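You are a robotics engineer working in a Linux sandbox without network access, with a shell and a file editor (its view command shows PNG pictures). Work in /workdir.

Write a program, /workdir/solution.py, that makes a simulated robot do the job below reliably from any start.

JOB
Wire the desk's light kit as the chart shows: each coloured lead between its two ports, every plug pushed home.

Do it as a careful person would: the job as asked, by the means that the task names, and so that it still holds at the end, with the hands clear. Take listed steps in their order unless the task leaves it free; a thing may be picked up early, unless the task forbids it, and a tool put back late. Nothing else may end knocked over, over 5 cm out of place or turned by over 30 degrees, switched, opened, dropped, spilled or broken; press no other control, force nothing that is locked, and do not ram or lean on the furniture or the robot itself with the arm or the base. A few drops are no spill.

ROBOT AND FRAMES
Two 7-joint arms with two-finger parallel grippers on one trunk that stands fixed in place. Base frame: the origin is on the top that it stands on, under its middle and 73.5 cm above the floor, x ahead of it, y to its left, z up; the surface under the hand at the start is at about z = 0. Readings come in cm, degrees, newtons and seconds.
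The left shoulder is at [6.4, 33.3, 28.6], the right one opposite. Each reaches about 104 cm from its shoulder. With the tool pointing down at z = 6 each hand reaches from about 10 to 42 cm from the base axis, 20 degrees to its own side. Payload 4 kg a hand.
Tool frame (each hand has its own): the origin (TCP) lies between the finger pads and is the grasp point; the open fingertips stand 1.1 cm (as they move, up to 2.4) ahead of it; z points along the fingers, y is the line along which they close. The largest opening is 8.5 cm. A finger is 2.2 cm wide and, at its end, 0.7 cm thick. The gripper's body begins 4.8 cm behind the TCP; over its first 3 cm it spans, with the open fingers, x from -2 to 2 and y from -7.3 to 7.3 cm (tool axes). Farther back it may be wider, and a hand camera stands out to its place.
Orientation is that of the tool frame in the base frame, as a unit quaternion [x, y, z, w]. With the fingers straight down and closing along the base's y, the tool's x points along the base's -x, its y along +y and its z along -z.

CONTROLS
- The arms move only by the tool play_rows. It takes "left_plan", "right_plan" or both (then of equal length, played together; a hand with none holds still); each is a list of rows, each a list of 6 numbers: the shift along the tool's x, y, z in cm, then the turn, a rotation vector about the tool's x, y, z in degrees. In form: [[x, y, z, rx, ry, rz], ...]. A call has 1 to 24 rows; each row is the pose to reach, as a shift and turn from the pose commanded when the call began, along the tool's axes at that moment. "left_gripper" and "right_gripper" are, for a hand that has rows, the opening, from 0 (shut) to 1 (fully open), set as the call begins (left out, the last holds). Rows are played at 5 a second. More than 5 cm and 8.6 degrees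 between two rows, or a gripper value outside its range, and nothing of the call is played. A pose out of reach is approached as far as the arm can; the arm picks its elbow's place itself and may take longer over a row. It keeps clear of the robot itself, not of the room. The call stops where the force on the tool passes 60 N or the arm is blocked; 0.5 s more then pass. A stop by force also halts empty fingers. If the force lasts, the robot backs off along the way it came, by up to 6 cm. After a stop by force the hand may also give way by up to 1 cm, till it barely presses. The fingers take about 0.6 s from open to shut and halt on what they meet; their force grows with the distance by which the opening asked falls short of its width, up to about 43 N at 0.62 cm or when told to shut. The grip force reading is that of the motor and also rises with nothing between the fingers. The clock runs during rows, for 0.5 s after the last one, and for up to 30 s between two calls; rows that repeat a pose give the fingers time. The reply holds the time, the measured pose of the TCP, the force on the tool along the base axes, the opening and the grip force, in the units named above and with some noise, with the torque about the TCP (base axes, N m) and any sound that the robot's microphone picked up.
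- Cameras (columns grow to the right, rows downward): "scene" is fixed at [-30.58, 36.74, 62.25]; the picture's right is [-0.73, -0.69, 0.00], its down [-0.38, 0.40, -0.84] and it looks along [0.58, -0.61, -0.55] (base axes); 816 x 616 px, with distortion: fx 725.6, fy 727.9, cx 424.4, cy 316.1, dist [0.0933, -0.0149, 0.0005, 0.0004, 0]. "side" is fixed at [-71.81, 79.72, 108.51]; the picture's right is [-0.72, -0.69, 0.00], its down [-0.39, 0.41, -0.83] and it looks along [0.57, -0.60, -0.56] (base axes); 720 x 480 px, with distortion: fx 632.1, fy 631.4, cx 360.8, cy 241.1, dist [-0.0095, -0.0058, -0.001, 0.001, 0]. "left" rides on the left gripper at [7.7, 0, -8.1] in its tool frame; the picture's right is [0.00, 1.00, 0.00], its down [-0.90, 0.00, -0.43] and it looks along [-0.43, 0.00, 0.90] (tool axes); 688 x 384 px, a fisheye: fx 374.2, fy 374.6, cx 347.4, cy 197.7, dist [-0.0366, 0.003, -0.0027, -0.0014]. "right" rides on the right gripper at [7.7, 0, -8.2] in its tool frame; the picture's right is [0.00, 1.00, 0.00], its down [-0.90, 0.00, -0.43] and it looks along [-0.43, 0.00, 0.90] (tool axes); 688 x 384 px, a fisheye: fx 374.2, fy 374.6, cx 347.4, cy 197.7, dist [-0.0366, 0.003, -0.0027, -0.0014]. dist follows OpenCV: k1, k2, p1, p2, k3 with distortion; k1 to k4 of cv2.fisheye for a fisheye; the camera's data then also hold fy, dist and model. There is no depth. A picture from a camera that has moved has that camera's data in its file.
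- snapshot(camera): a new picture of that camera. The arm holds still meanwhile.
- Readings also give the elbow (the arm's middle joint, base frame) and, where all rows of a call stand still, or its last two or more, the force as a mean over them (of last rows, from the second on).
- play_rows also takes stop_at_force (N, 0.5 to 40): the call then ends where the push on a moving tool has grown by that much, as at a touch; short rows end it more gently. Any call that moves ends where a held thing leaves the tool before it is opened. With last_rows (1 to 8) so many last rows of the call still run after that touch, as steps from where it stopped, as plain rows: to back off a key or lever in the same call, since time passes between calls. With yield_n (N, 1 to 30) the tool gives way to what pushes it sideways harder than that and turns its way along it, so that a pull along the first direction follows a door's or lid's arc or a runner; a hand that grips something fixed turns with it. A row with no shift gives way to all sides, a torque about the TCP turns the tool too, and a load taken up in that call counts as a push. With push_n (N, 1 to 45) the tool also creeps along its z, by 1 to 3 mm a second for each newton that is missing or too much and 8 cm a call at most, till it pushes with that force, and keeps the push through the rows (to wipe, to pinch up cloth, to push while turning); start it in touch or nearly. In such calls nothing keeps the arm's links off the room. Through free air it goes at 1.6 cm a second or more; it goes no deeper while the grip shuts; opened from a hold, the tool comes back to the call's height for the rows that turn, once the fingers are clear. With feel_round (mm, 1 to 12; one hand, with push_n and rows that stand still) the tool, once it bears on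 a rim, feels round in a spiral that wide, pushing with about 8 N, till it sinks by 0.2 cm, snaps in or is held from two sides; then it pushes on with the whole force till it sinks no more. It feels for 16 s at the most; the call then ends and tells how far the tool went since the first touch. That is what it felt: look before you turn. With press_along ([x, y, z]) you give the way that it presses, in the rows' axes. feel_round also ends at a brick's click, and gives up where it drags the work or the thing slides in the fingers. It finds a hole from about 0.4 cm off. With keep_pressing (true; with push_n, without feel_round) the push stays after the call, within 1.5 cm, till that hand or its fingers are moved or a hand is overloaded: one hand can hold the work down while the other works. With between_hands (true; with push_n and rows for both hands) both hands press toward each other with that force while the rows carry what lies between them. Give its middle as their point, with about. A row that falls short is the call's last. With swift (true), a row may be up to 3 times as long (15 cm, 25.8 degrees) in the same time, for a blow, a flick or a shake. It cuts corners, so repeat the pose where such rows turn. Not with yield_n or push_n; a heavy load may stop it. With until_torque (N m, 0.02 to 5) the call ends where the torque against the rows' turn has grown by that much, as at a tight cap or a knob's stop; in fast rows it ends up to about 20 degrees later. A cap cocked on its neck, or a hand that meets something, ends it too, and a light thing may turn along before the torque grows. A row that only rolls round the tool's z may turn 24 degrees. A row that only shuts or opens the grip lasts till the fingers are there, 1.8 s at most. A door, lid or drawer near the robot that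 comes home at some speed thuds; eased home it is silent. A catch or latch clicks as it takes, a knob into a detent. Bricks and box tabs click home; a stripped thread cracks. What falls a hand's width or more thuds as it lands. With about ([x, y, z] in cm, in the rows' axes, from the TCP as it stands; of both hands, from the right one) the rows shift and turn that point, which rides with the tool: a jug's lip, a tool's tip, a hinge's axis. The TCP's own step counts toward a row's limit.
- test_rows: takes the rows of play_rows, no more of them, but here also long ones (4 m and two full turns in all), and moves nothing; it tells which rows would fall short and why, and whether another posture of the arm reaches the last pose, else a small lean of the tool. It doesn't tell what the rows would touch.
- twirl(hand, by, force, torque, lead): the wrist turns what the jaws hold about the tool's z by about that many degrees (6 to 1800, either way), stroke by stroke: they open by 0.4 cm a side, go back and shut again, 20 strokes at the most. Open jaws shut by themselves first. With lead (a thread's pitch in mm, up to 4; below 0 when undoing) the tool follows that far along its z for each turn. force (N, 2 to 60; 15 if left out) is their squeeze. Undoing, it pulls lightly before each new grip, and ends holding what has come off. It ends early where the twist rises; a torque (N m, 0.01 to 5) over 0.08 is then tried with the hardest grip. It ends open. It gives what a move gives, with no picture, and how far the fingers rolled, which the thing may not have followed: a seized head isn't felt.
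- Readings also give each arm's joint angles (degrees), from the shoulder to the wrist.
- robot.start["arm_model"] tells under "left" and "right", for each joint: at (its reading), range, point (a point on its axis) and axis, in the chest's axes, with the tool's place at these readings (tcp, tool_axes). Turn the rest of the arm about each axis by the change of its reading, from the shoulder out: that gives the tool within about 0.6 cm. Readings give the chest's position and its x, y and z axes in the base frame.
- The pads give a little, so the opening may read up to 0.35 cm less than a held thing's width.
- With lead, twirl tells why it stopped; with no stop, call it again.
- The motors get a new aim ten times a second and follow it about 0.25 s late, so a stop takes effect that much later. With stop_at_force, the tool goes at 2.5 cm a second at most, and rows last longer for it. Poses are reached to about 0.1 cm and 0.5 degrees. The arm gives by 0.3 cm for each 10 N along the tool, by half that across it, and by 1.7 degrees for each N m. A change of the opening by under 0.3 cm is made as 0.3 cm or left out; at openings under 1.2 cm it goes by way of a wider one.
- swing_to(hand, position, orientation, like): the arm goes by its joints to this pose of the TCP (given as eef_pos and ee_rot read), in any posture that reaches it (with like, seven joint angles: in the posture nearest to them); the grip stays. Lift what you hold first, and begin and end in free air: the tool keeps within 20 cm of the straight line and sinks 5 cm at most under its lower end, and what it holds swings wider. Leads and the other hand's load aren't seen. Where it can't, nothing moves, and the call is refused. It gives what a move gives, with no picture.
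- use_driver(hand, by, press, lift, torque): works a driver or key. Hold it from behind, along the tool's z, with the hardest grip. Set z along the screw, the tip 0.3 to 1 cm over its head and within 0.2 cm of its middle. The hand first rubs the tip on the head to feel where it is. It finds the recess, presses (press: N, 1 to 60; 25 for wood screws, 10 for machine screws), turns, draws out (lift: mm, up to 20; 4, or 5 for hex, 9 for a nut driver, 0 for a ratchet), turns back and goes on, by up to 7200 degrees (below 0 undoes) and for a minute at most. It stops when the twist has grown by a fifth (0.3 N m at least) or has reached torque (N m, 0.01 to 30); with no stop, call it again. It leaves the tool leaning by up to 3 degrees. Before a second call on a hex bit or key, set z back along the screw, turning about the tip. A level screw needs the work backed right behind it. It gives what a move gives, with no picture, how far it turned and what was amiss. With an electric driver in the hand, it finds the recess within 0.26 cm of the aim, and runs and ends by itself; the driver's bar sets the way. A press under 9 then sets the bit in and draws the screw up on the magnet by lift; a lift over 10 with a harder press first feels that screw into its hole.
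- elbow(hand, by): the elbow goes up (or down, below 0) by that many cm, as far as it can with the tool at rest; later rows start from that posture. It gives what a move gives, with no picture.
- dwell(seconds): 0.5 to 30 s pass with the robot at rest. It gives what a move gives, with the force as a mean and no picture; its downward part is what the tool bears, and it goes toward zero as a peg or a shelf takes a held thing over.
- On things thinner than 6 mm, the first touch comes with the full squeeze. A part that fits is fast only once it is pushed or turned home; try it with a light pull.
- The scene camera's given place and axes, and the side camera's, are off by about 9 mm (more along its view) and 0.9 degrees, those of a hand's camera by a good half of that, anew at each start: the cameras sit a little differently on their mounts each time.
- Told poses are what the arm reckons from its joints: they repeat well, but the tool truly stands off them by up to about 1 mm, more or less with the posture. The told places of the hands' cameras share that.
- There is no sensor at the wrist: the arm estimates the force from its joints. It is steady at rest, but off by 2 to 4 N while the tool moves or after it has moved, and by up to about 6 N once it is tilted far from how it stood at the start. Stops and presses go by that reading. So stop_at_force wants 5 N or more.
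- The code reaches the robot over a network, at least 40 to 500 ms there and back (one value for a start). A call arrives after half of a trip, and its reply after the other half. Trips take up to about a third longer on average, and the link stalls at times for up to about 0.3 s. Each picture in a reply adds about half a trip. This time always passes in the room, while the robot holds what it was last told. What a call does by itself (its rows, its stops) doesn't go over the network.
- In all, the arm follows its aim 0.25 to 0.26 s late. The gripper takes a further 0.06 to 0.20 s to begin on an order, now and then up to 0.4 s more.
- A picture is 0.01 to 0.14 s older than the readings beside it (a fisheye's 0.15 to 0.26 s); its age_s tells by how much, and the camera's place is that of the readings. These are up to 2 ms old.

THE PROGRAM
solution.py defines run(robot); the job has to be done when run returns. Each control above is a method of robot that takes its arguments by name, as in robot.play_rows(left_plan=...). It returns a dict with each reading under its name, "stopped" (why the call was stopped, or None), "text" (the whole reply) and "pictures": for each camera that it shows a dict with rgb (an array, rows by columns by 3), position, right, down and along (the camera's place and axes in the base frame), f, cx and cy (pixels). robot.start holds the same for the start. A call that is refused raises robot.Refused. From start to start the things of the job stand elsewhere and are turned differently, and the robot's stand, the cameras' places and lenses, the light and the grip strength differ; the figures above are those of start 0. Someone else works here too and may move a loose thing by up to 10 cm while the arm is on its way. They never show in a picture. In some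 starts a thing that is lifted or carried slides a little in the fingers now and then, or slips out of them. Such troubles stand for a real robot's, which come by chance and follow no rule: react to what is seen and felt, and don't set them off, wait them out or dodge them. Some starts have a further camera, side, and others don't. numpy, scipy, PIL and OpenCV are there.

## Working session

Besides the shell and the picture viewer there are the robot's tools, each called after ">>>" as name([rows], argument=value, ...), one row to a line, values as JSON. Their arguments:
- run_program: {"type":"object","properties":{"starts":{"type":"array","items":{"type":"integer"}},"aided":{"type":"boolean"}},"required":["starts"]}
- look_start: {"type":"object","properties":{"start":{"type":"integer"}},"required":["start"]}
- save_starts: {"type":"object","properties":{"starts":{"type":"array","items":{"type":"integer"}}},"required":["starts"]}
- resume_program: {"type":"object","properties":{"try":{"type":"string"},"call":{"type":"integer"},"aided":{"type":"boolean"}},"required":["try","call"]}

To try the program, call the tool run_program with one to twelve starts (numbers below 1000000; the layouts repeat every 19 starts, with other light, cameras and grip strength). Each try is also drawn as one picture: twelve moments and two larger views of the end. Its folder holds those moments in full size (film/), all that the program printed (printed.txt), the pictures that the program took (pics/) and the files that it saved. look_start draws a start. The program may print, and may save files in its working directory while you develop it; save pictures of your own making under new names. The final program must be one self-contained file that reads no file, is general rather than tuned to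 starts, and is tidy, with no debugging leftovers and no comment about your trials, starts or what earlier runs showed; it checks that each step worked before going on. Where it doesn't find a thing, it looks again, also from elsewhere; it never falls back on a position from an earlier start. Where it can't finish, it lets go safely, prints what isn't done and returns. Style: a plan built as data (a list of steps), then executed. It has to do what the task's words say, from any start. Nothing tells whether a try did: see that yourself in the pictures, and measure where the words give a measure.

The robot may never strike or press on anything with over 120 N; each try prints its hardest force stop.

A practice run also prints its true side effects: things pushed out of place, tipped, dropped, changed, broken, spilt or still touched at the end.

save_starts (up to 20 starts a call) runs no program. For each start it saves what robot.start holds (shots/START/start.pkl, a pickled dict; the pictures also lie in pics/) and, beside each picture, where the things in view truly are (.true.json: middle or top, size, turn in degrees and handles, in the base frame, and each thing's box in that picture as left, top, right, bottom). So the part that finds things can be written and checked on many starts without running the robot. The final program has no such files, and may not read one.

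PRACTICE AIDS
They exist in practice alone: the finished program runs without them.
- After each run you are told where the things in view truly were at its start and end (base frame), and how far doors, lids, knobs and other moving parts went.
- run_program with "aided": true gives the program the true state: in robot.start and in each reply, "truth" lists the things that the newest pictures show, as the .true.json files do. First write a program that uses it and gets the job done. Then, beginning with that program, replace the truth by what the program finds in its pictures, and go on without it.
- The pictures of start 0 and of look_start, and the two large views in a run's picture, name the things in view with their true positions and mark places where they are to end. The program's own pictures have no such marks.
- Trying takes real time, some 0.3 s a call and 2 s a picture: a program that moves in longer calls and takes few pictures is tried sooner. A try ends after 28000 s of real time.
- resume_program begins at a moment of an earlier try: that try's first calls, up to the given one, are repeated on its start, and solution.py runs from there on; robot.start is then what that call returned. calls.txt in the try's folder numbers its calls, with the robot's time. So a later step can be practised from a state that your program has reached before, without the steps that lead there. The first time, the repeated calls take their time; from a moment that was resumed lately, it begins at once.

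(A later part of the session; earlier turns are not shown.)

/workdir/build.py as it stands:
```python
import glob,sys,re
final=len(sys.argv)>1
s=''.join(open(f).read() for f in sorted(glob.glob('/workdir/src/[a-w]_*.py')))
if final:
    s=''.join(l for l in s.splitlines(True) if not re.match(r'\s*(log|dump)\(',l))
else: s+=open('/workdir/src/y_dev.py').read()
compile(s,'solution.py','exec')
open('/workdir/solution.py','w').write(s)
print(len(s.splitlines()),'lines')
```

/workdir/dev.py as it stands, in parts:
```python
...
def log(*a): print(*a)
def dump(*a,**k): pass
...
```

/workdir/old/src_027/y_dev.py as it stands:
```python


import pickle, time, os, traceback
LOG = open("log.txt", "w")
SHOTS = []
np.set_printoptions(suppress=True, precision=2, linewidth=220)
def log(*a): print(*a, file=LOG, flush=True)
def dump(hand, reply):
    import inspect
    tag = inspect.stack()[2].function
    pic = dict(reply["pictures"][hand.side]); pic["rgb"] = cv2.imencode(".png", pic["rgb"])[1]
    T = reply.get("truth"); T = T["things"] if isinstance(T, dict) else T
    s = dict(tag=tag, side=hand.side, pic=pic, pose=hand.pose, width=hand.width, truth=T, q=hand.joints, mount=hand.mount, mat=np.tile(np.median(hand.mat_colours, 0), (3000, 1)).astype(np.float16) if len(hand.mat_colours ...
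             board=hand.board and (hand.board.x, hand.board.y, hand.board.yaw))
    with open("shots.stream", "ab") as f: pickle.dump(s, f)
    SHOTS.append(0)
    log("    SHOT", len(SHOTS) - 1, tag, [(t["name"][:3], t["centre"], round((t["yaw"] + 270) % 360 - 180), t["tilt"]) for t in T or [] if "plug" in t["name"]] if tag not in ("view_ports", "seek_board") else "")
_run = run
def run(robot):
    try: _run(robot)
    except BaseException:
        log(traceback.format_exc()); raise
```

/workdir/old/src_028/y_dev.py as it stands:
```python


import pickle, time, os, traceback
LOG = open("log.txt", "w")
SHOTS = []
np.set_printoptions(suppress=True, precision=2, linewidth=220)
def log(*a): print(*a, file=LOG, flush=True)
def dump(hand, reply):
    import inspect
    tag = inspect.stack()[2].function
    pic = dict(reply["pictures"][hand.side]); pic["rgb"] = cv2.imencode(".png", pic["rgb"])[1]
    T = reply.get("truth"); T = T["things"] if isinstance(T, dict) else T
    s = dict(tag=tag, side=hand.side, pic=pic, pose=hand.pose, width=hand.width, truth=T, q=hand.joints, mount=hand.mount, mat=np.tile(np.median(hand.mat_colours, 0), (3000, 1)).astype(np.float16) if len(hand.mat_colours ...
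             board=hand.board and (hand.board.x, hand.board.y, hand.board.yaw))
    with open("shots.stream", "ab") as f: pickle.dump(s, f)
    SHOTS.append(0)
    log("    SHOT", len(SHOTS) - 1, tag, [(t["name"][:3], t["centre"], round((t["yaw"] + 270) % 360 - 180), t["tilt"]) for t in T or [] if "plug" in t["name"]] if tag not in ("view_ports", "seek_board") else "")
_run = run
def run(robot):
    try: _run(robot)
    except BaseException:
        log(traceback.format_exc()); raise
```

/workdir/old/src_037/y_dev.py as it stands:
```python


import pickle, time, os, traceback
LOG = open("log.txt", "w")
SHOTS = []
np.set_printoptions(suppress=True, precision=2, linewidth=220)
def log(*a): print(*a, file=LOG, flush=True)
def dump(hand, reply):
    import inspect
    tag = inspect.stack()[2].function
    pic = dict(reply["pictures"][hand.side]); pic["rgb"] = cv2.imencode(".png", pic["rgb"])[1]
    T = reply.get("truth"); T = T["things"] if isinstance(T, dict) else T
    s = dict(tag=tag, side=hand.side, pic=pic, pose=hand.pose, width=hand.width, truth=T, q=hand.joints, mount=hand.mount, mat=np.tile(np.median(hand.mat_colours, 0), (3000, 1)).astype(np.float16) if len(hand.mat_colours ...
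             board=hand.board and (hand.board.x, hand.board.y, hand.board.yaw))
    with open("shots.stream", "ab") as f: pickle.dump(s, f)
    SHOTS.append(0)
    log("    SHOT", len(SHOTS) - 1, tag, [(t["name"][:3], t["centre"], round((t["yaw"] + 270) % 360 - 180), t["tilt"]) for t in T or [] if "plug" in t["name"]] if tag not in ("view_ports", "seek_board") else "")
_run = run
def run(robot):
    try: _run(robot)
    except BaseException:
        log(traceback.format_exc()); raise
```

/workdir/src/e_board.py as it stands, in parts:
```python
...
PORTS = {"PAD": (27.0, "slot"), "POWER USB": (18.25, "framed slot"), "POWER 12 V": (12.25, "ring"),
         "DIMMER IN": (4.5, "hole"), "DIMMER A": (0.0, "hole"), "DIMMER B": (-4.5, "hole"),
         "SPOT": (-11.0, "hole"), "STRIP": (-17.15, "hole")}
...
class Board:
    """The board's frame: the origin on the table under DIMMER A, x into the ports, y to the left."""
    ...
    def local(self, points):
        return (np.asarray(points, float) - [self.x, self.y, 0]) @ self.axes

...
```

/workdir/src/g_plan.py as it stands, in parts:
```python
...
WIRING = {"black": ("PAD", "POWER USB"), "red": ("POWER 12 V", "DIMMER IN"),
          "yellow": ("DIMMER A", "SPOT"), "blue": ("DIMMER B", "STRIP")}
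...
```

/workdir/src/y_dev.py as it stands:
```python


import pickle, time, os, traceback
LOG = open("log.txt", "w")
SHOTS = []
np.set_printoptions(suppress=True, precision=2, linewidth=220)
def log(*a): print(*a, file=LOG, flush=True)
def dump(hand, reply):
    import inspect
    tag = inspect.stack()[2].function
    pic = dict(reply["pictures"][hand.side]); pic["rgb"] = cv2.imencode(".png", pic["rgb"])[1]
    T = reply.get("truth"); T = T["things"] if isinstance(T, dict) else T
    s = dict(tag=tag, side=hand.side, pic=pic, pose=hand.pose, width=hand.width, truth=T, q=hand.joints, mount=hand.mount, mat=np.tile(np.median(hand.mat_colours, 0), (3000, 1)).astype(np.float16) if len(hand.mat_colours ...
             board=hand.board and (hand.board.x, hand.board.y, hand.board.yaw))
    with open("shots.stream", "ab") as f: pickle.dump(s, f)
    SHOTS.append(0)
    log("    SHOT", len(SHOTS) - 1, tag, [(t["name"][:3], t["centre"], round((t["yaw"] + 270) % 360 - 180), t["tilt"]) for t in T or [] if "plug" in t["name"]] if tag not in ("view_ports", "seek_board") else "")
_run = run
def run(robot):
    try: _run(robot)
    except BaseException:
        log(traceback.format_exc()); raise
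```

```bash
cd /workdir && cat src/a_head.py src/b_arm.py src/c_view.py src/e_board.py
```

```text
"""Wires the desk light kit as its chart shows.

The hands' cameras find the board and are calibrated on its ports. Then, till all eight plugs are seen to be home, the
robot looks over the desk, lists the steps of one carry and does them: a plug is taken to its port and pushed in till
it clicks, or a lead that can't be taken as it lies is first laid elsewhere. Lengths are in cm, angles in degrees.
"""
from collections import Counter
from dataclasses import dataclass, field, replace
from functools import cache, cached_property
from itertools import product

import cv2
import numpy as np
from scipy import ndimage
from scipy.optimize import least_squares
from scipy.spatial.transform import Rotation as Rot

UP = np.array([0.0, 0.0, 1.0])


def unit(v):
    v = np.asarray(v, float)
    return v / np.maximum(np.linalg.norm(v, axis=-1, keepdims=True), 1e-9)


def bearing_of(v):
    return np.degrees(np.arctan2(v[1], v[0]))


def turn(yaw=0.0, pitch=0.0, roll=0.0):
    """Frame whose x points along yaw, nose raised by pitch, rolled about that x (degrees)."""
    return Rot.from_euler("ZYX", [yaw, -pitch, roll], degrees=True).as_matrix()


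def tool_down(yaw=0.0, lean=0.0, roll=0.0):
    """Tool axes with the fingers down, the camera facing along yaw, the tips leaning forward."""
    return turn(yaw, 0, roll) @ turn(0, lean) @ np.diag([-1.0, 1.0, -1.0])


# ---------------------------------------------------------------- the arms

HOVER = 9.0  # how far back from a grasp the hand stops to look

# Balls (x, y, z, radius) that wrap the hand and wrist, in the tool frame, and the mast, in the base frame.
HAND_BALLS = np.array([[0, 0, -1, 1.7], [0, 4.2, -6, 2.2], [0, -4.2, -6, 2.2], [0, 0, -10.5, 4.0],
                       [7.9, 0, -9.0, 2.4], [-6.5, 0, -11, 2.2], [6, 2.4, -17, 2.8], [6, -2.4, -17, 2.8],
                       [0, 0, -17, 4.0], [0, 0, -24, 4.0], [0, 0, -31, 4.8]])
MAST_BALLS = np.array([[0, 0, 3, 4.8], [0, 0, 7.5, 4.5], [4, 0, 10, 3.3], [-5, 0, 10, 4]]
                      + [[(12 - z) * 0.18, 0, z, 2.4] for z in range(15, 80, 5)] + [[-12, 0, 88, 9]])


def with_radius(points, radius):
    return np.concatenate([points, np.broadcast_to(radius, points.shape[:-1])[..., None]], -1)


def gaps(a, b):
    """Smallest gap between two batches of balls."""
    d = np.linalg.norm(a[..., :, None, :3] - b[..., None, :, :3], axis=-1)
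    return (d - a[..., :, None, 3] - b[..., None, :, 3]).min((-1, -2))


def hand_balls(p, R):
    """The balls round the hand for a batch of tool poses."""
    centres = p[:, None] + HAND_BALLS[:, :3] @ R.transpose(0, 2, 1)
    return with_radius(centres, HAND_BALLS[:, 3])


class Chain:
    """Kinematics of one arm, for batches of joint angles in degrees."""

    def __init__(self, start, side):
        model = start["arm_model"][side]
        origin, axes = np.array(start["chest position"]), np.array(start["chest axes"]).T
        self.at = np.array(model["at"])
        self.low, self.high = np.array(model["range"]).T
        self.points = np.array(model["point"]) @ axes.T + origin
        self.axes = unit(np.array(model["axis"]) @ axes.T)
        self.tcp = axes @ model["tcp"] + origin
        self.tool = axes @ np.array(model["tool_axes"]).T
        self.wrist = np.linalg.norm(self.tcp - self.points[5])
        self.skew = np.array([np.cross(np.eye(3), a) for a in self.axes])
        self.skew2 = self.skew @ self.skew

    def forward(self, q):
        """The tool's place and axes, and a point on each joint's axis with its direction."""
        angle = np.radians(q - self.at)[:, :, None, None]
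        steps = np.eye(3) + np.sin(angle) * self.skew + (1 - np.cos(angle)) * self.skew2
        R, shift = np.tile(np.eye(3), (len(q), 1, 1)), 0.0
        points, axes = np.empty((2, len(q), 7, 3))
        for i in range(7):
            points[:, i], axes[:, i] = R @ self.points[i] + shift, R @ self.axes[i]
            R = R @ steps[:, i]
            shift = points[:, i] - R @ self.points[i]
        return R @ self.tcp + shift, R @ self.tool, points, axes

    def solve(self, q, p, R, rounds):
        """Damped least squares towards the poses; joints near their ends are eased away from them."""
        for k in range(rounds + 1):
            here, facing, points, axes = self.forward(q)
            twist = Rot.from_matrix(R @ facing.transpose(0, 2, 1)).as_rotvec()
            error = np.c_[p - here, 20 * twist]
            if k == rounds:
                return q, np.linalg.norm(error, axis=1)
            Jt = np.concatenate([np.cross(axes, here[:, None] - points), 20 * axes], 2)
            J = Jt.transpose(0, 2, 1)
            ease = np.maximum(0, self.low + 20 - q) - np.maximum(0, q - self.high + 20)
            ease = np.radians(ease) * [0.4, 0.4, 0.4, 0, 0.4, 0.4, 0.4] * (k < rounds - 2)
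            rest = error[..., None] - J @ ease[..., None]
            step = (Jt @ np.linalg.solve(J @ Jt + 0.5 * np.eye(6), rest))[..., 0] + ease
            step /= np.maximum(1, np.abs(step).max(1) / 0.4)[:, None]
            q = np.clip(q + np.degrees(step), self.low, self.high)

    def balls(self, q):
        """Balls round the hand, the forearm and the upper arm with its column."""
        p, R, points, _ = self.forward(q)

        def line(i, j, ts):
            return points[:, None, i] + np.array(ts)[:, None] * (points[:, None, j] - points[:, None, i])

        forearm = with_radius(line(3, 5, [0.2, 0.4, 0.6, 0.8]), 4.4)
        upper = with_radius(line(1, 3, np.linspace(0, 1, 7)), [6, 5.5, 5, 4.5, 5, 5.5, 6])
        column = with_radius(line(0, 1, [-1, -0.5, 0, 0.5]), 4.8)
        return hand_balls(p, R), forearm, upper, column

    def strain(self, q, others):
        """How awkward the postures are (0 is easy, 100 and more impossible) among the other balls."""
        hand, forearm, upper, column = self.balls(q)
        room = np.minimum(gaps(np.concatenate([hand, forearm, upper], 1), others),
                          gaps(hand, np.concatenate([upper[:, :4], column], 1)))
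        spare = np.minimum(q - self.low, self.high - q) * [1, 1, 1, 3, 1, 1, 1]
        elbow = upper[:, -1, 2]
        return (np.maximum(0, 1 - spare / 25) ** 2).sum(1) * 12 + np.maximum(0, 4 - room) ** 2 * 0.8 \
            + np.maximum(0, 62 - elbow) ** 2 * 0.01 + np.maximum(0, 10 - q[:, 5]) * 0.1 \
            + 100 * ((room < 0.3) | (elbow < 32) | (spare.min(1) < 1.5))

    def seeds(self, p):
        """Elbow-up guesses for a tool near p: the elbow to either side, the wrist rolled either way."""
        bearing = bearing_of(p - self.points[0])
        sense = np.sign(self.axes[0, 2])
        return np.array([[sense * (bearing + side), 25, -sense * side * 1.2, 100, 0, 60, roll]
                         for side in (-60, -25, 25, 60) for roll in (-100, 0, 100)], float)

    def postures(self, paths, others, now):
        """For paths of poses: the easiest joint angles to start each with, coming from now, and its strain."""
        p, R = (np.array([[pose[part] for pose in path] for path in paths]) for part in (0, 1))
        q = np.array([np.vstack([self.seeds(start), now]) for start in p[:, 0]])
        count = q.shape[1]
        p, R, q = np.repeat(p, count, 0), np.repeat(R, count, 0), q.reshape(-1, 7)
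        strains = []
        for k in range(p.shape[1]):
            q, miss = self.solve(q, p[:, k], R[:, k], 10 if k else 30)
            first = first if k else q
            strains.append(self.strain(q, others) + 100 * (miss > 0.1))
        strain = (np.max(strains, 0) + np.mean(strains, 0) + 0.015 * abs(first - now).max(1)).reshape(-1, count)
        return first.reshape(-1, count, 7)[np.arange(len(paths)), strain.argmin(1)], strain.min(1)


class Hand:
    """One arm of the robot: keeps its last readings and the pose that it was told to hold."""

    def __init__(self, robot, side):
        self.robot, self.side, self.chain = robot, side, Chain(robot.start, side)
        self.outward = 1 if side == "left" else -1
        self.mount, self.mat_colours, self.board, self.clicked = np.zeros(6), np.zeros((0, 3)), None, False
        self.note(robot.start)
        self.aim = self.pose
        self.base = self.chain.points[0] * [1, 1, 0]
        self.rest = self.base + [20, 22 * self.outward, 36], tool_down(180)
        self.rest_joints = self.chain.postures([[self.rest]], MAST_BALLS, self.joints)[0][0]
        self.rest_balls = np.vstack([balls[0] for balls in self.chain.balls(self.rest_joints[None])]) + [0, 0, 0, 1.2]
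        self.obstacles = MAST_BALLS

    def note(self, reply):
        """Keeps this arm's readings from a reply, and whether a plug was heard to click."""
        read = {k[len(self.side) + 1:]: v for k, v in reply.items() if k.startswith(self.side + "_")}
        self.pose = np.array(read["eef_pos"], float), Rot.from_quat(read["ee_rot"]).as_matrix()
        self.joints = np.array(read["joint angles"], float)
        self.width, self.force = read["width"], np.array(read["ft_force"], float)
        self.clicked = self.clicked or "snap" in str(reply.get("heard"))
        self.reply = reply

    def ease(self, p, R):
        """A quick test of a batch of poses: how many centimetres they are from being out of reach or in the way."""
        span = np.linalg.norm(p - R[..., 2] * self.chain.wrist - self.chain.points[1], axis=-1)
        return np.minimum.reduce([span - 25.2, 72.8 - span, gaps(hand_balls(p, R), self.obstacles) - 0.3])

    def ease_from_above(self, p, R):
        """The same for grasps, with the poses from which the hand looks at them."""
        return np.minimum(self.ease(p, R), self.ease(p - HOVER * R[:, :, 2], R))

    def look(self):
        reply = self.robot.snapshot(camera=self.side)
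        dump(self, reply)
        view = View(reply["pictures"][self.side], self.pose, self.width, self.mount, self.mat_colours)
        self.mat_colours = view.mat_colours
        return view

    def row(self, p, R):
        """A pose as a shift and turn from the pose last commanded."""
        at, facing = self.aim
        return np.r_[facing.T @ (p - at), Rot.from_matrix(facing.T @ R).as_rotvec(degrees=True)].tolist()

    def play(self, poses, grip=None, **options):
        """Plays up to 24 poses as rows. True if nothing stopped them."""
        options[self.side + "_plan"] = [self.row(*pose) for pose in poses]
        if grip is not None:
            options[self.side + "_gripper"] = float(np.clip(grip / 8.5, 0, 1))
        self.note(self.robot.play_rows(**options))
        log('      play', self.side, len(poses), grip, poses[-1][0], self.pose[0], 'F', self.reply[self.side + '_ft_force'], 'w', self.width, self.reply.get('heard'), (self.reply['stopped'] or '')[:150], self.reply['clock'])
        whole = not self.reply["stopped"] and "out of reach" not in self.reply["text"]
        self.aim = poses[-1] if whole else self.pose
        return whole

    def move(self, *corners, step=4.0, settle=1, grip=None, **options):
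        """Goes in straight lines through the corner poses. True if it arrived."""
        poses = spread([self.aim, *corners], step, 8.0)
        poses += poses[-1:] * settle
        return all(self.play(poses[i:i + 24], grip, **options) for i in range(0, len(poses), 24))

    def grip(self, opening):
        self.play([self.aim] * 3, opening)

    def raised(self, p, height):
        """A point that is lower than the height, lifted to it and drawn in so that it stays in reach."""
        inward = (self.base + [24, 0, 0] - p) * max(0.0, 1 - 57 / np.linalg.norm((p - self.base)[:2]))
        return p if p[2] > height - 0.5 else np.r_[(p + inward)[:2], height]

    def glide(self, p):
        """Goes straight to a point without turning, if the arm can. True if it arrived."""
        pose = p, self.aim[1]
        return np.allclose(p, self.aim[0]) or (self.can_follow(pose) and self.move(pose))

    def can_follow(self, *corners):
        """Asks the robot whether the arm can go through the corner poses, in rows as short as one call allows."""
        ways = (spread([self.aim, *corners], size, size) for size in (8, 11, 15, 20, 30, 60, 180))
        poses = next(way for way in ways if len(way) <= 24)
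        answer = self.robot.test_rows(**{self.side + "_plan": [self.row(*pose) for pose in poses]})
        log('      test', answer['text'][:300]) if "fall short" in answer["text"] else 0
        return "fall short" not in answer["text"]

    def swing_is_clear(self, start, end):
        """Whether the hand stays over the things on the desk, and before its charts, between two postures."""
        x, _, z, radius = self.chain.balls(np.linspace(start, end, 25))[0].reshape(-1, 4).T
        return np.all(z - radius > np.where(x + radius > (self.board.x + 10.5 if self.board else 38), 29, 9.5))

    def travel(self, p, R, like=None):
        """Goes through free air to a pose, in an easy posture or the one given. True if it arrived."""
        if like is None:
            (like,), (strain,) = self.chain.postures([[(p, R)]], self.obstacles, self.joints)
            if strain >= 100:
                return False
        for height in (0, 22, 30, 38):
            ends = np.array([self.raised(self.aim[0], height), self.raised(p, height)])
            q, miss = self.chain.solve(np.array([self.joints, like]), ends, np.array([self.aim[1], R]), 12)
            if miss.max() < 0.3 and self.swing_is_clear(*q) and self.glide(ends[0]) and self.swing(ends[1], R, q[1]):
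                return self.glide(p)
        return self.can_follow((p, R)) and self.move((p, R))

    def swing(self, p, R, like):
        """Goes to a pose by the joints, in the posture nearest to the one given. True if it arrived."""
        try:
            self.note(self.robot.swing_to(hand=self.side, position=p.tolist(), like=like.tolist(),
                                          orientation=Rot.from_matrix(R).as_quat().tolist()))
        except self.robot.Refused:
            log('      refused')
            return False
        log('      swing', self.side, p, self.pose[0] - p, like.round(), self.joints.round(), self.reply['stopped'], self.reply['clock'])
        arrived = np.linalg.norm(self.pose[0] - p) < 0.5
        self.aim = (p, R) if arrived else self.pose
        return arrived


def spread(corners, step, angle):
    """Poses along straight lines through the corners, at most step cm and angle degrees apart."""
    poses = []
    for (p0, R0), (p1, R1) in zip(corners, corners[1:]):
        twist = Rot.from_matrix(R0.T @ R1).as_rotvec(degrees=True)
        n = int(max(np.linalg.norm(np.subtract(p1, p0)) / step, np.linalg.norm(twist) / angle)) + 1
        poses += [(p0 + np.subtract(p1, p0) * t, R0 @ Rot.from_rotvec(twist * t, degrees=True).as_matrix())
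                  for t in np.arange(1, n + 1) / n]
    return poses


# ---------------------------------------------------------------- pictures

CAMERA_PLACE, CAMERA_AXES = [7.7, 0, -8.15], np.array([[0, 1, 0], [-0.9, 0, -0.43], [-0.43, 0, 0.9]]).T


def fingertip(width):
    """How far the fingertips stand ahead of the TCP at this opening."""
    return np.sqrt(5.75 ** 2 - (width / 2 - 0.57) ** 2) - 3.32


def finger_boxes(width):
    """Low and high corners of boxes round the finger on the tool's +y side, from its pad to the gripper's body."""
    side, tip = width / 2, fingertip(width)
    return np.array([[[-1.1, side, tip - 3.8], [1.1, side + 0.8, tip]],
                     [[-0.8, side + 0.7, tip - 4.6], [0.8, side + 1.5, tip - 0.9]],
                     [[-1.95, side + 0.1, -7.5], [1.95, side + 1.4, tip - 3.85]],
                     [[-1.35, side + 0.1, -7.5], [1.35, side + 3.2, tip - 4.5]],
                     [[-1.35, 1.0, -7.5], [1.35, side * 0.6 + 4.6, tip - 5.6]],
                     [[-2.0, 1.0, -12.0], [2.0, 7.3, -4.8]]])


def corners(low, high):
    return np.array([[x, y, z] for x in (low[0], high[0]) for y in (low[1], high[1]) for z in (low[2], high[2])])


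def fill(image, pixels, value):
    """Paints the convex hull of the pixel positions."""
    hull = cv2.convexHull(np.clip(np.round(pixels * 16), -1e5, 1e5).astype(np.int32))
    cv2.fillConvexPoly(image, hull, value, shift=4)


class View:
    """A hand camera's picture, with the tool's pose, the camera's mount error and the colours seen on the mat."""

    def __init__(self, picture, tool, width, mount, mat_colours):
        self.picture, self.tool, self.width = picture, tool, width
        self.rgb = picture["rgb"].astype(np.float32)
        told = np.array([picture["right"], picture["down"], picture["along"]], float).T
        self.told = np.array(picture["position"], float), Rot.from_matrix(told).as_matrix()
        self.focal = np.array([picture["f"], picture["fy"]])
        self.middle = np.array([picture["cx"], picture["cy"]])
        self.remount(mount)
        mat = grid(np.zeros(3), [1, 0, 0], np.arange(12, 26), [0, 1, 0], np.arange(-40, 10))
        self.mat_colours = np.vstack([mat_colours, self.at(self.rgb, mat)[self.at(self.open_sight, mat) > 0.99]])

    def remount(self, mount):
        p, R = self.told
        self.p, self.R = p + R @ mount[:3], R @ Rot.from_rotvec(mount[3:], degrees=True).as_matrix()

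    def pixels(self, points):
        """Where points of the room show through the fisheye lens."""
        q = (np.asarray(points, float) - self.p) @ self.R
        r = np.maximum(np.hypot(q[..., 0], q[..., 1]), 1e-9)
        angle = np.minimum(np.arctan2(r, q[..., 2]), 1.3)
        stretch = np.polyval([*self.picture["dist"][::-1], 1.0], angle * angle)
        return self.middle + self.focal * q[..., :2] * (angle * stretch / r)[..., None]

    def at(self, image, points, outside=0.0):
        """Values of an image of this picture's size at a 2-d array of points in the room."""
        return cv2.remap(image, self.pixels(points).astype(np.float32), None, cv2.INTER_LINEAR,
                         borderMode=cv2.BORDER_CONSTANT, borderValue=(outside,) * 3)

    @cached_property
    def open_sight(self):
        """1 where the gripper does not hide the room."""
        image = np.ones(self.rgb.shape[:2], np.float32)
        for low, high in finger_boxes(self.width):
            for mirror in ([1, 1, 1], [1, -1, 1]):
                points = corners(np.maximum(low, [-9, 0, -7]), high) * mirror
                fill(image, self.pixels(self.tool[0] + points @ self.tool[1].T), 0.0)
        return cv2.erode(image, np.ones((3, 3)))

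    @cached_property
    def shades(self):
        """For each pixel, how much it looks like each kind of plastic, judged against the green mat."""
        rgb = cv2.GaussianBlur(self.rgb, (0, 0), 0.6)
        rgb = rgb / np.median(self.mat_colours, 0)
        mat = (rgb.max(2) < 1.07 * rgb.min(2)) & (rgb.min(2) > 0.4)
        r, g, b = (rgb / (np.median(rgb[mat], 0) if mat.any() else 1)).astype(np.float32).transpose(2, 0, 1)
        found = {"red": (r - g) / (r + g + 0.16) / 0.3,
                 "yellow": np.minimum((g - b) / (g + b + 0.16) / 0.2, (r - b) / (r + b + 0.16) / 0.26),
                 "blue": np.minimum((b - r) / (b + r + 0.16) / 0.28, (b - g) / (b + g + 0.16) / 0.2)}
        found = {name: np.clip(image * 1.7 - 0.7, 0, 1) for name, image in found.items()}
        found["yellow"] *= 1 - found["red"]
        found["coloured"] = np.maximum.reduce(list(found.values()))
        plain = 1 - cv2.dilate(found["coloured"], np.ones((3, 3)))
        around = cv2.morphologyEx(cv2.GaussianBlur(np.minimum(g, 1.1), (0, 0), 2), cv2.MORPH_CLOSE, np.ones((41, 41)))
        found["dark"] = np.clip((0.82 - np.maximum.reduce([r, g, b]) / (around + 0.01)) / 0.3, 0, 1) * plain
        grey = cv2.GaussianBlur(((r + b) / 2 - g) / (g + 0.03), (0, 0), 0.8)
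        found["black"] = np.clip(grey / 0.07 - 0.15, 0, 1) * plain
        return found


def grid(origin, row_axis, rows, column_axis, columns):
    """Points of a plane: origin + rows along one axis + columns along another."""
    return origin + np.multiply.outer(rows, row_axis)[:, None] + np.multiply.outer(columns, column_axis)[None]


def peak(score):
    """Row, column (between cells) and height of the highest point of a score map."""
    i, j = np.unravel_index(np.argmax(score), score.shape)
    if not (0 < i < score.shape[0] - 1 and 0 < j < score.shape[1] - 1):
        return float(i), float(j), -1.0

    def vertex(a, b, c):
        return 0.5 * (a - c) / min(a - 2 * b + c, -1e-9)

    return i + vertex(*score[i - 1:i + 2, j]), j + vertex(*score[i, j - 1:j + 2]), float(score[i, j])


# ---------------------------------------------------------------- the kit's board

# Each port's place along the board (to the left of DIMMER A) and how it looks.
PORTS = {"PAD": (27.0, "slot"), "POWER USB": (18.25, "framed slot"), "POWER 12 V": (12.25, "ring"),
         "DIMMER IN": (4.5, "hole"), "DIMMER A": (0.0, "hole"), "DIMMER B": (-4.5, "hole"),
         "SPOT": (-11.0, "hole"), "STRIP": (-17.15, "hole")}
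PORT_HEIGHT = 3.7


@dataclass
class Board:
    """The board's frame: the origin on the table under DIMMER A, x into the ports, y to the left."""
    x: float
    y: float
    yaw: float

    @cached_property
    def axes(self):
        return turn(self.yaw)

    def world(self, points):
        return np.asarray(points, float) @ self.axes.T + [self.x, self.y, 0]

    def local(self, points):
        return (np.asarray(points, float) - [self.x, self.y, 0]) @ self.axes

    def port(self, name):
        return self.world([0, PORTS[name][0], PORT_HEIGHT])


@cache
def port_template(look, cell, blur):
    """How a port looks from the front: a dark hole on a light face, or a light rim on a dark one."""
    half = 1.05 if "slot" in look else 0.7
    z, y = np.meshgrid(*[np.arange(-round(h / cell), round(h / cell) + 1) * cell for h in (0.62, half)],
                       indexing="ij")
    outside = np.maximum(abs(y) - 0.66, abs(z) - 0.3) if "slot" in look else np.hypot(y, z) - 0.34
    shade = np.exp(-((outside - 0.06) / 0.06) ** 2) if look in ("ring", "framed slot") \
        else np.clip(outside / cell + 0.5, 0, 1)
    return cv2.GaussianBlur(shade.astype(np.float32), (0, 0), blur / cell)


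def port_scores(view, look, centre, along, reach, cell):
    """How well a port of this look matches at each cell within reach (up, along) of a point on the port faces."""
    template = port_template(look, cell, round(0.0022 * np.linalg.norm(centre - view.p) + 0.01, 2))
    halves = np.array(template.shape) // 2 + np.round(np.divide(reach, cell))
    rows, columns = [np.arange(-n, n + 1) * cell for n in halves]
    patch = view.at(view.rgb.mean(2), grid(centre, UP, rows, along, columns))
    return np.nan_to_num(cv2.matchTemplate(patch, template, cv2.TM_CCOEFF_NORMED), posinf=0, neginf=0)


def find_board(view):
    """The board's rough frame, from the row of ports that matches best anywhere in front of the robot."""
    cell, best = 0.08, (0.45, None)
    for x in np.arange(view.p[0] + 6, view.p[0] + 26, 0.5):
        centre = np.array([x, view.p[1], PORT_HEIGHT])
        scores = {look: cv2.dilate(port_scores(view, look, centre, [0, 1, 0], (1.8, 56), cell), np.ones((7, 9)))
                  for look in {look for _, look in PORTS.values()}}
        total = np.mean([np.roll(scores[look], -round(y / cell), 1) for y, look in PORTS.values()], 0)
        i, j = np.unravel_index(np.argmax(total), total.shape)
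        if total[i, j] > best[0]:
            best = total[i, j], centre + cell * np.array([0, j - total.shape[1] // 2, i - total.shape[0] // 2])
    log('find_board', best)
    return None if best[1] is None else Board(best[1][0], best[1][1], 0.0)


def sight_ports(view, board, reach):
    """The ports that are seen within reach of where they should be: places on the board, and pixels."""
    cell, places, pixels = 0.04, [], []
    for name, (y, look) in PORTS.items():
        scores = port_scores(view, look, board.port(name), board.axes[:, 1], (reach, reach), cell)
        i, j, score = peak(scores)
        middle = len(scores) // 2
        seen = board.world([0, y + cell * (j - middle), PORT_HEIGHT + cell * (i - middle)])
        if score > 0.7 and view.at(view.open_sight, seen[None, None]) > 0.99:
            places.append([0, y, PORT_HEIGHT])
            pixels.append(view.pixels(seen))
    return np.reshape(places, (-1, 3)), np.reshape(pixels, (-1, 2))


def adjust(views, owners, board):
    """Fits the ports in the views, which were taken by hand 0 or 1 as owners tells.

    Unknown are the board's frame, each camera's mount error, and how far each arm stands off its told poses, on the
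    whole and at each view. Gives for each hand the mount error and the board's frame, or None if it fits badly.
    """
    likely = np.r_[10, 10, 5, np.tile([0.45] * 6 + [0.06] * 2, 2), [0.03] * 3 * len(views)]

    def fitted(x, k):
        own = x[3 + 8 * k:11 + 8 * k]
        return own[:6], Board(board.x + x[0] + own[6], board.y + x[1] + own[7], board.yaw + x[2])

    def misses(x):
        for view, k, shift, (places, pixels) in zip(views, owners, x[19:].reshape(-1, 3), sightings):
            mount, frame = fitted(x, k)
            view.remount(mount)
            yield view.pixels(frame.world(places) + shift) - pixels

    def softened(x):
        miss = np.vstack(list(misses(x))).ravel() / 0.5
        return np.r_[miss / (1 + (miss / 2) ** 2) ** 0.25, x / likely]

    x = np.zeros(len(likely))
    for reach in (2.0, 1.0, 0.4):
        sightings = []
        for view, k in zip(views, owners):
            view.remount(fitted(x, k)[0])
            sightings.append(sight_ports(view, fitted(x, k)[1], reach))
        x = least_squares(softened, x, x_scale=likely, ftol=1e-4).x
    off = [np.linalg.norm(miss, axis=1) for miss in misses(x)]
    good = [[(miss < 1.2).sum() for miss, owner in zip(off, owners) if owner == k] for k in (0, 1)]
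    log('adjust', good, [len(o) for o in off], np.median(np.concatenate(off)), *[(fitted(x, k)[0], np.array([*vars(fitted(x, k)[1]).values()])) for k in (0, 1)], abs(x[19:]).max())
    return [fitted(x, k) if sum(good[k]) >= 12 and np.count_nonzero(good[k]) >= 3 else None for k in (0, 1)]
```

```bash
cd /workdir && cat > t70.py <<'E'
import re,glob,numpy as np
from dev import PORTS,WIRING,Board
rows=[]
for d in sorted(glob.glob('runs/*/log.txt')):
    run=d.split('/')[1]
    if int(run[:3])<14: continue
    L=open(d).read().splitlines()
    b=None;ranks=[];pend=None;last=[]
    for l in L:
        t=l.strip()
        if t.startswith('adjust'):
            m=re.findall(r'array\(\[\s*([-\d.]+)\s*,\s*([-\d.]+)\s*,\s*([-\d.]+)\s*\]\)',t)
            if m: b=Board(*map(float,m[0]))
        elif t.startswith('step decide'): ranks=[]
        elif t.startswith('rank'):
            m=re.match(r'rank (\w+) (.*?) \[(.*?)\] (\S+) (\S+)',t)
            if m: ranks.append((m[1],m[2],np.array(m[3].split(),float),float(m[4]),float(m[5])))
        elif t.startswith('CARRY') and b:
            m=re.match(r'CARRY (\w+) (.*?) (left|right) \[(.*?)\] (\S+)',t)
            if pend:
                r=[x for x in ranks if x[0]==pend['c']]
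                if len(r)==1:
                    q=b.local(r[0][2]);pend['after']=(q[0],(q[1]-PORTS[pend['port']][0])*pend['side'],r[0][3]*pend['side'],r[0][4]);rows.append(pend)
                pend=None
            r=[x for x in ranks if x[0]==m[1]]
            if m[2]!='None' and len(r)==2:
                me=[x for x in r if x[1]==m[2]][0];o=[x for x in r if x[1]!=m[2]][0]
                side=np.sign(PORTS[o[1]][0]-PORTS[m[2]][0]);y=PORTS[m[2]][0]
                a,c=b.local(me[2]),b.local(o[2])
                pend=dict(run=run,c=m[1],port=m[2],side=side,me=(a[0],(a[1]-y)*side,me[3]*side),o=(c[0],(c[1]-y)*side,o[3]*side))
rows.sort(key=lambda r:r['o'][1])
print(len(rows))
for r in rows[:45]:
    print(r['run'],r['c'],r['port'].ljust(10),'me',np.round(r['me'],1),'partner',np.round(r['o'],1),'after',np.round(r['after'],2))
import pickle;pickle.dump(rows,open('first.pkl','wb'))
o=np.array([r['o'][1] for r in rows]);print(np.histogram(o,[-30,-10,-5,0,2,4,6,8,10,15,20,40]))
E
python t70.py
```

```text
720
018_start18 yellow SPOT       me [-2.1  0.   0. ] partner [ -27.3   -7.7 -159. ] after [ -21.96  -14.49 -128.      0.09]
027_start419 black POWER USB  me [-15.  -26.1 -63. ] partner [-18.6  -1.7  81. ] after [-24.59   2.4  140.     0.9 ]
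024_start381 black POWER USB  me [-14.9 -26.1 -64. ] partner [-18.5  -1.7  81. ] after [-24.76   2.41 141.     0.91]
017_start134 black POWER USB  me [-15.  -26.1 -64. ] partner [-18.6  -1.7  81. ] after [-24.58   2.32 140.     0.93]
014_start115 black POWER USB  me [-15.  -26.1 -64. ] partner [-18.5  -1.6  80. ] after [-24.58   1.72 141.     0.93]
023_start362 black POWER USB  me [-14.9 -26.  -64. ] partner [-18.4  -1.6  81. ] after [-23.72   1.06 136.     0.92]
033_start457 black POWER USB  me [-15.  -26.1 -64. ] partner [-18.6  -1.6  80. ] after [-23.76   8.59 138.     0.94]
022_start1 black POWER USB  me [-14.9 -26.  -64. ] partner [-18.5  -1.6  80. ] after [-24.68   2.3  140.     0.9 ]
018_start1 black POWER USB  me [-15. -26. -64.] partner [-18.5  -1.6  81. ] after [-26.24   2.56 152.     0.87]
021_start343 black POWER USB  me [-14.9 -26.1 -65. ] partner [-18.5  -1.6  80. ] after [-24.55   2.   139.     0.91]
024_start400 black POWER USB  me [-14.9 -25.9 -64. ] partner [-18.5  -1.5  80. ] after [-23.35   9.18 135.     0.92]
024_start383 black POWER USB  me [-15.  -24.4 -66. ] partner [-18.    0.2  79. ] after [-20.1   12.23 116.     0.85]
027_start402 black POWER USB  me [-15.  -24.3 -65. ] partner [-18.1   0.2  80. ] after [-20.22  12.29 115.     0.87]
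021_start345 black POWER USB  me [-15.1 -24.3 -65. ] partner [-18.    0.2  80. ] after [-20.34  12.66 119.     0.86]
016_start136 black POWER USB  me [-15.  -24.4 -65. ] partner [-18.    0.2  79. ] after [-25.61   1.37 155.     0.9 ]
017_start155 black POWER USB  me [-15.1 -24.3 -65. ] partner [-18.1   0.3  79. ] after [-20.19  12.3  115.     0.84]
036_start3 black POWER USB  me [-15.1 -24.3 -66. ] partner [-18.1   0.3  80. ] after [-20.27  12.29 115.     0.87]
014_start117 black POWER USB  me [-14.9 -24.3 -65. ] partner [-17.9   0.3  80. ] after [-25.52   2.03 155.     0.93]
033_start459 black POWER USB  me [-15.  -24.2 -66. ] partner [-18.    0.3  80. ] after [-20.17  12.35 115.     0.87]
015_start131 red POWER 12 V me [-10.3 -21.9 -95. ] partner [-1.7  0.7 52. ] after [-2.63  3.36 -0.    0.97]
018_start17 red POWER 12 V me [-1.8 -0.2  1. ] partner [-1.7  1.2 61. ] after [-1.74  1.27 57.    0.76]
018_start17 red POWER 12 V me [ -17.1  -19.1 -109. ] partner [-1.6  1.2 61. ] after [-1.67  1.21 62.    0.77]
036_start13 black POWER USB  me [-14.6 -22.  -73. ] partner [-15.5   2.7  72. ] after [-16.68  13.95  95.     0.83]
017_start152 blue DIMMER B   me [ -7.4 -15.7 -30. ] partner [-11.9   2.8  52. ] after [-11.9    2.84  52.     0.94]
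027_start412 black POWER USB  me [-14.6 -21.7 -71. ] partner [-15.4   2.8  73. ] after [-16.37  13.12  95.     0.8 ]
025_start13 black POWER USB  me [-14.6 -21.7 -71. ] partner [-15.5   2.8  72. ] after [-16.71  13.42  95.     0.85]
015_start127 black POWER USB  me [-14.6 -21.7 -71. ] partner [-15.4   2.9  73. ] after [-16.47  13.55  93.     0.83]
024_start393 black POWER USB  me [-14.5 -21.7 -71. ] partner [-15.4   2.9  72. ] after [-16.35  13.44  94.     0.84]
021_start355 black POWER USB  me [-14.5 -21.6 -71. ] partner [-15.4   2.9  72. ] after [-16.38  13.27  94.     0.85]
023_start374 black POWER USB  me [-14.5 -21.7 -71. ] partner [-15.3   2.9  72. ] after [-16.36  13.28  93.     0.81]
017_start146 black POWER USB  me [-14.4 -21.7 -71. ] partner [-15.4   2.9  73. ] after [-16.46  13.35  94.     0.81]
018_start12 red POWER 12 V me [ -8.4 -19.7 -58. ] partner [-13.3   4.   86. ] after [-15.56  13.35  89.     0.95]
028_start405 red POWER 12 V me [-11.1 -20.3 -73. ] partner [-11.6   4.1  74. ] after [-12.69  13.63  73.     0.97]
019_start278 red POWER 12 V me [ -9.  -19.9 -63. ] partner [-13.4   4.2  84. ] after [-15.3   13.51  90.     0.98]
017_start139 red POWER 12 V me [-11.1 -20.2 -71. ] partner [-11.6   4.2  74. ] after [-12.65  13.66  73.     0.97]
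022_start6 red POWER 12 V me [-11.2 -20.2 -72. ] partner [-11.6   4.2  74. ] after [-12.72  13.48  73.     0.95]
027_start386 red POWER 12 V me [-11.1 -20.2 -72. ] partner [-11.5   4.2  74. ] after [-12.58  13.49  74.     0.98]
016_start145 red POWER 12 V me [ -9.1 -19.9 -64. ] partner [-13.5   4.2  84. ] after [-15.37  13.57  89.     0.98]
027_start392 red POWER 12 V me [ -9.  -19.8 -63. ] partner [-13.3   4.2  84. ] after [-15.31  13.52  89.     0.98]
028_start411 red POWER 12 V me [ -9.1 -19.9 -63. ] partner [-13.5   4.2  84. ] after [-15.37  13.47  89.     0.97]
021_start348 red POWER 12 V me [-11.2 -20.2 -72. ] partner [-11.6   4.2  75. ] after [-12.62  13.53  73.     0.97]
015_start126 red POWER 12 V me [ -9.  -19.9 -63. ] partner [-13.4   4.2  84. ] after [-15.1   13.48  88.     0.98]
020_start6 black POWER USB  me [-6.9 -3.6 18. ] partner [-11.5   4.3  44. ] after [-11.02   7.96  65.     0.86]
014_start120 red POWER 12 V me [-11. -20. -72.] partner [-11.5   4.3  74. ] after [-12.48  13.62  73.     0.98]
020_start11 red POWER 12 V me [ -10.3  -20.5 -100. ] partner [-9.7  5.3 97. ] after [-9.11 12.81 53.    0.98]
(array([  0,   1,  10,  11,  10,  14,  43,  53, 156, 161, 261]), array([-30, -10,  -5,   0,   2,   4,   6,   8,  10,  15,  20,  40]))
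```

```bash
cd /workdir && for d in runs/*/log.txt; do r=$(basename $(dirname $d)); n=${r#*start}; n=${n%%_*}; b=${r%%_*}; if [ $((10#$b)) -ge 14 ] && [ $((n % 19)) -eq 0 ]; then python sm.py $r 2>/dev/null| cut -c1-110 | awk -v r=$r '/^==/{p=($2==r)} p' | grep -v '^   '; fi; done; cat lay.py | head -50
```

```text
== 014_start114
 yel DIMMER A l 20,-19,78 R o2.8 |t0.47 |p-0.04
 bla POWER USB l 19,-12,-69 R o3.1 |held x-0.12 z-0.06 p0.0 q0.79 |t0.49 |p-0.03
 bla PAD r 15,16,97 R o3.1 |aim 0.28,-0.33,-1.8 q0.98 |t0.56 |p0.08
 red DIMMER IN r 24,-11,-73 R o2.3 |t0.51 |p-0.03
 blu SHIFT cord 26,-22>23,-25 l 29,-29,-76 R~ o1.7 |c 0.200
 yel SPOT l 19,-32,-91 R~ o2.8 |t0.47 |p-0.15
 blu STRIP l 25,-31,-80 R~ o2.8 |t0.37 |p-0.16
 red SHIFT cord 20,1>16,-2 l 21,5,81 R o1.7 |c 0.100
 red POWER 12 V l 16,2,94 R o2.8 |t0.42 |p-0.05
 blu SHIFT cord 20,-27>20,-27 l 23,-17,68 F o1.7 |c 0.150
 blu SHIFT cord 19,-28>20,-27 l 22,-17,74 F o1.7 |c -0.04
 blu SHIFT cord 19,-26>19,-26 l 22,-16,78 R o1.7 |c 0.100
 blu DIMMER B l 20,-16,88 R o2.0 |t0.37 |p-0.1
== 016_start133
 yel DIMMER A l 20,-19,78 R o2.8 |t0.48 |p-0.03
 red DIMMER IN l 24,-11,-73 R o2.3 |t0.45 |p-0.03
 bla POWER USB l 19,-13,-68 R o2.6 |t0.46 |p-0.06
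 red SHIFT>20,-2 l 21,5,81 F o2.2
 bla SHIFT cord 15,-2>21,-7 l 6,1,174 F~ o1.7 |c 0.100
 bla PAD l 10,-8,-171 R~ o3.1 |t0.44 |p-0.06
 blu SHIFT cord 25,-20>22,-23 l 30,-4,70 F o1.7 |c 1.110
 yel SPOT l 19,-32,-91 R~ o2.8 |tilt -5.2 q0.97 |t0.38 |p-0.09
 blu DIMMER B l 26,-9,56 R o2.3 |t0.46 |p-0.01
 blu STRIP l 27,-32,-36 R o2.8 |t0.42 |p-0.06
 red POWER 12 V l 12,-23,178 F~ o2.8 |tilt -11.4 q0.98 |t0.19 |p-0.26
== 017_start152
 blu SHIFT cord 25,-17>15,-13 l 30,-4,70 R~ o1.7 |c 0.050
 blu DIMMER B l 25,-5,30 R o2.8 |t0.58 |p-0.02
 blu SHIFT>13,-18 l 21,-23,-52 R~ o2.2 |tilt -8.7 q0.97
 blu STRIP l 12,-18,-74 R~ o2.8 |t0.48 |p-0.03
 yel DIMMER A l 20,-19,76 R o2.8 |t0.46 |p-0.03
 red DIMMER IN l 24,-11,-74 R o2.8 |t0.46 |p-0.02
 yel SPOT l 19,-32,-91 R~ o2.8 |t0.43 |p-0.01
 red POWER 12 V l 21,5,80 R o2.8 |t0.42 |p-0.02
 bla POWER USB l 19,-13,-68 R o2.3 |t0.49 |p-0.01
 bla PAD r 16,16,96 R o3.1 |tilt -4.7 q0.86 |t0.41 |p-0.09
== 018_start0
 blu SHIFT cord 25,-18>21,-30 l 30,-4,70 F~ o1.7 |c 1.110
 red DIMMER IN l 24,-11,-74 R o2.8 **slide [-0.21  0.   -0.09  0.   -2.65  0.  ] |t0.5 |p0.1
 red POWER 12 V l 21,5,81 R o2.8 |t0.48 **drop at [30.38 -3.71  5.56] |p-0.01
 bla POWER USB l 19,-12,-68 R o2.3 |t0.95 |f-0.05
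 bla PAD r 15,15,96 R o3.1 |aim 0.32,-0.25,-1.3 q0.98 |tilt -8.9 q0.9 |t0.74 |p0.33(-0.0,-0.18) NOCLICK |p-0.0
 blu DIMMER B r 25,-17,70 R o2.8 **slide [0.11 0.   0.18 0.   6.79 0.  ] |t0.65 |p0.36 NOCLICK **drop at [ 30.
 blu STRIP l 26,-36,-51 R~ o2.8 **slide [-0.02  0.   -0.17  0.   -8.49  0.  ] |t0.88 |f0.51(0.04,0.35) |p0.6(-
 blu DIMMER B l 31,-20,0 R o2.8 |t0.41 |p-0.05
 yel DIMMER A l 20,-19,78 R o2.8 |t0.42 |p0.01
 yel SPOT l 19,-32,-91 R~ o2.8 |t0.45 **drop at [ 29.72 -26.93   5.69] |p-0.04
== 019_start285
 blu SHIFT cord 25,-18>17,-16 l 30,-4,71 R o1.7 |c -0.04
 blu DIMMER B l 26,-6,39 R o2.8 |tilt -7.0 q0.99 |t0.49 |p0.01
 blu SHIFT>23,-36 l 19,-33,-76 R~ o2.2
 blu STRIP l 23,-36,-69 R o2.8 |t0.39 |p-0.08
 yel DIMMER A l 20,-19,78 R o2.8 |t0.49 |p-0.01
 red DIMMER IN l 24,-11,-73 R o2.8 |t0.47 |p-0.03
 yel SPOT l 19,-32,-91 R o2.8 |t0.46 |p-0.05
 red POWER 12 V l 21,5,81 R o2.8 |t0.48 |p0.03
 bla POWER USB l 19,-13,-68 R o2.3 |t0.23 |p-0.01
 bla PAD r 15,15,96 R o3.1 |t0.46 |p-0.15
== 023_start361
 blu SHIFT cord 25,-18>15,-10 l 30,-4,69 F o1.7 |c 1.110
 yel SPOT l 22,-44,-69 R~ o2.8 |t0.51 |p-0.03
 blu STRIP l 22,-18,-47 R o2.8 |t0.43 |p-0.03
 bla PAD l 17,12,77 R~ o3.1 |tilt -5.5 q0.94 |t0.44 |p-0.14
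 blu SHIFT cord 21,-21>24,-24 l 23,-14,74 F o1.7 |c 0.150
 red POWER 12 V l 22,6,81 R~ o2.3 |t0.03 |p-0.04
 bla POWER USB l 18,-5,-97 R~ o2.3 |aim -0.04,-0.1,-0.3 q0.72 |t0.31 |p-0.19
 red DIMMER IN l 23,-19,-71 R~ o2.3 |t0.36 |p-0.09
 blu DIMMER B l 27,-18,49 R~ o2.8 |t0.47 |p-0.06
 yel DIMMER A l 15,-14,106 F o2.8 |t0.36 |p-0.05
== 024_start380
 blu SHIFT cord 25,-15>16,-9 l 30,-4,69 R o1.7 |c -0.09
 blu STRIP l 23,-20,-45 R o2.0 |tilt -9.3 q0.98 |t0.59 |p0.03
 blu SHIFT cord 21,-26>23,-28 l 23,-14,84 R o1.7 |c -0.19
 blu DIMMER B l 29,-19,43 R~ o2.3 |t0.44 |p-0.04
 red POWER 12 V l 23,8,85 R o2.8 |t0.45 |p-0.06
 red SHIFT cord 19,-6>20,-8 r 22,-17,-65 R~ o1.7 |c 0.050
 red SHIFT cord 22,-16>26,-14 l 23,-20,-77 R o1.7 |c -0.14
 red DIMMER IN l 27,-18,-55 R~ o2.8 |t0.43 |p-0.05
 bla POWER USB l 18,-13,-71 R o3.1 |t0.48 |p-0.02
 bla PAD r 15,15,97 R o3.1 |tilt -4.9 q0.9 |t0.42 |p-0.03
 yel DIMMER A l 20,-20,74 R o2.8 |t0.44 |p-0.01
 yel SPOT l 19,-32,-92 R~ o2.8 |t0.5 |p0.02
== 028_start399
 blu SHIFT cord 25,-18>14,-10 l 30,-4,70 F o1.7 |c 0.050
 yel SPOT l 22,-44,-70 R~ o2.8 |t0.55 |p-0.04
 blu STRIP l 22,-18,-48 R o2.8 |t0.49 |p0.0
 bla PAD l 17,12,77 R~ o3.1 |t0.37 |p-0.08
 blu SHIFT cord 21,-22>24,-25 l 23,-14,74 F o1.7 |c 0.200
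 red POWER 12 V l 22,6,81 R o2.3 |t0.47 |p-0.01
 bla POWER USB l 18,-5,-95 R~ o2.3 |t0.37 |p-0.15
 red DIMMER IN l 23,-19,-76 R~ o2.3 |t0.41 |p-0.09
 blu DIMMER B l 26,-18,51 R o2.8 |t0.48 |p-0.04
 yel DIMMER A l 15,-15,97 R o2.8 |t0.4 |p-0.05
import json,glob,numpy as np
for i in range(19):
    th={}
    for f in glob.glob(f'shots/{i}/pics/*.true.json'):
        for t in json.load(open(f))['things']:
            th[(t['name'],tuple(t['centre']))]=t
    print(i, ' | '.join(f"{t['name'][:3]} {t['centre']} {t['yaw']:.0f}"+(f" T{t['tilt']}" if t['tilt']!=90 else '') for k,t in sorted(th.items()) if 'plug' in k[0]))
    if i==0: print(set(k[0] for k in th))
names=set()
for f in glob.glob('shots/*/pics/*.true.json'):
    for t in json.load(open(f))['things']: names.add(t['name'])
print(names)
```

```bash
cd /workdir && python build.py
```

```text
1699 lines
```

>>> run_program(starts=[608])

```text
start 608: the program ran to its end; ended at 611 s after 301 calls; force stops 0; side effects: none; picture: runs/038_start608/film.png
truly, at the start (base frame, cm): black lead middle [15.4, -0.6, 0.3]; black plug middle [17.2, 11.8, 0.6], turned -13.0 degrees; black plug middle [19.2, -12.5, 0.6], turned -158.0 degrees; red lead middle [21.1, 1.2, 0.3]; red plug middle [23.9, 13.4, 0.7], turned -17.0 degrees; red plug middle [23.9, -11.0, 0.7], turned -163.0 degrees; yellow lead middle [18.2, -31.8, 0.3]; yellow plug middle [19.9, -19.5, 0.7], turned -12.0 degrees; yellow plug middle [22.0, -43.8, 0.7], turned -158.0 degrees; blue lead middle [26.5, -16.4, 0.3]; blue plug middle [29.9, -4.3, 0.7], turned -20.0 degrees; blue plug middle [28.6, -28.7, 0.7], turned -166.0 degrees; amber bulb middle [41.5, -56.3, 4.7], turned -90.0 degrees; white bulb middle [33.5, -56.3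, 4.7], turned -90.0 degrees; end cap middle [42.5, -62.8, 1.4], turned -90.0 degrees; amber bulb middle [25.5, -56.3, 4.7], turned -90.0 degrees
truly, at the end (base frame, cm): black lead middle [23.9, 6.6, 3.0]; black plug middle [31.0, 11.0, 3.7], turned -90.0 degrees; black plug middle [31.0, 2.2, 3.7], turned -90.0 degrees; red lead middle [23.9, -7.6, 3.0]; red plug middle [31.0, -3.8, 3.7], turned -90.0 degrees; red plug middle [31.0, -11.5, 3.7], turned -90.0 degrees; yellow lead middle [24.1, -21.5, 3.1]; yellow plug middle [31.0, -16.0, 3.7], turned -90.0 degrees; yellow plug middle [31.0, -27.0, 3.7], turned -90.0 degrees; blue lead middle [24.4, -26.8, 2.9]; blue plug middle [31.0, -20.5, 3.7], turned -90.0 degrees; blue plug middle [31.0, -33.1, 3.7], turned -90.0 degrees; amber bulb middle [25.5, -56.3, 4.7], turned -90.0 degrees; white bulb middle [33.5, -56.3, 4.7], turned -90.0 degrees; white bulb middle [17.5, -56.3, 4.7], turned -90.0 degrees; amber bulb middle [41.5, -56.3, 4.7], turned -90.0 degrees
All four leads are wired as the chart shows, with every plug home.
```

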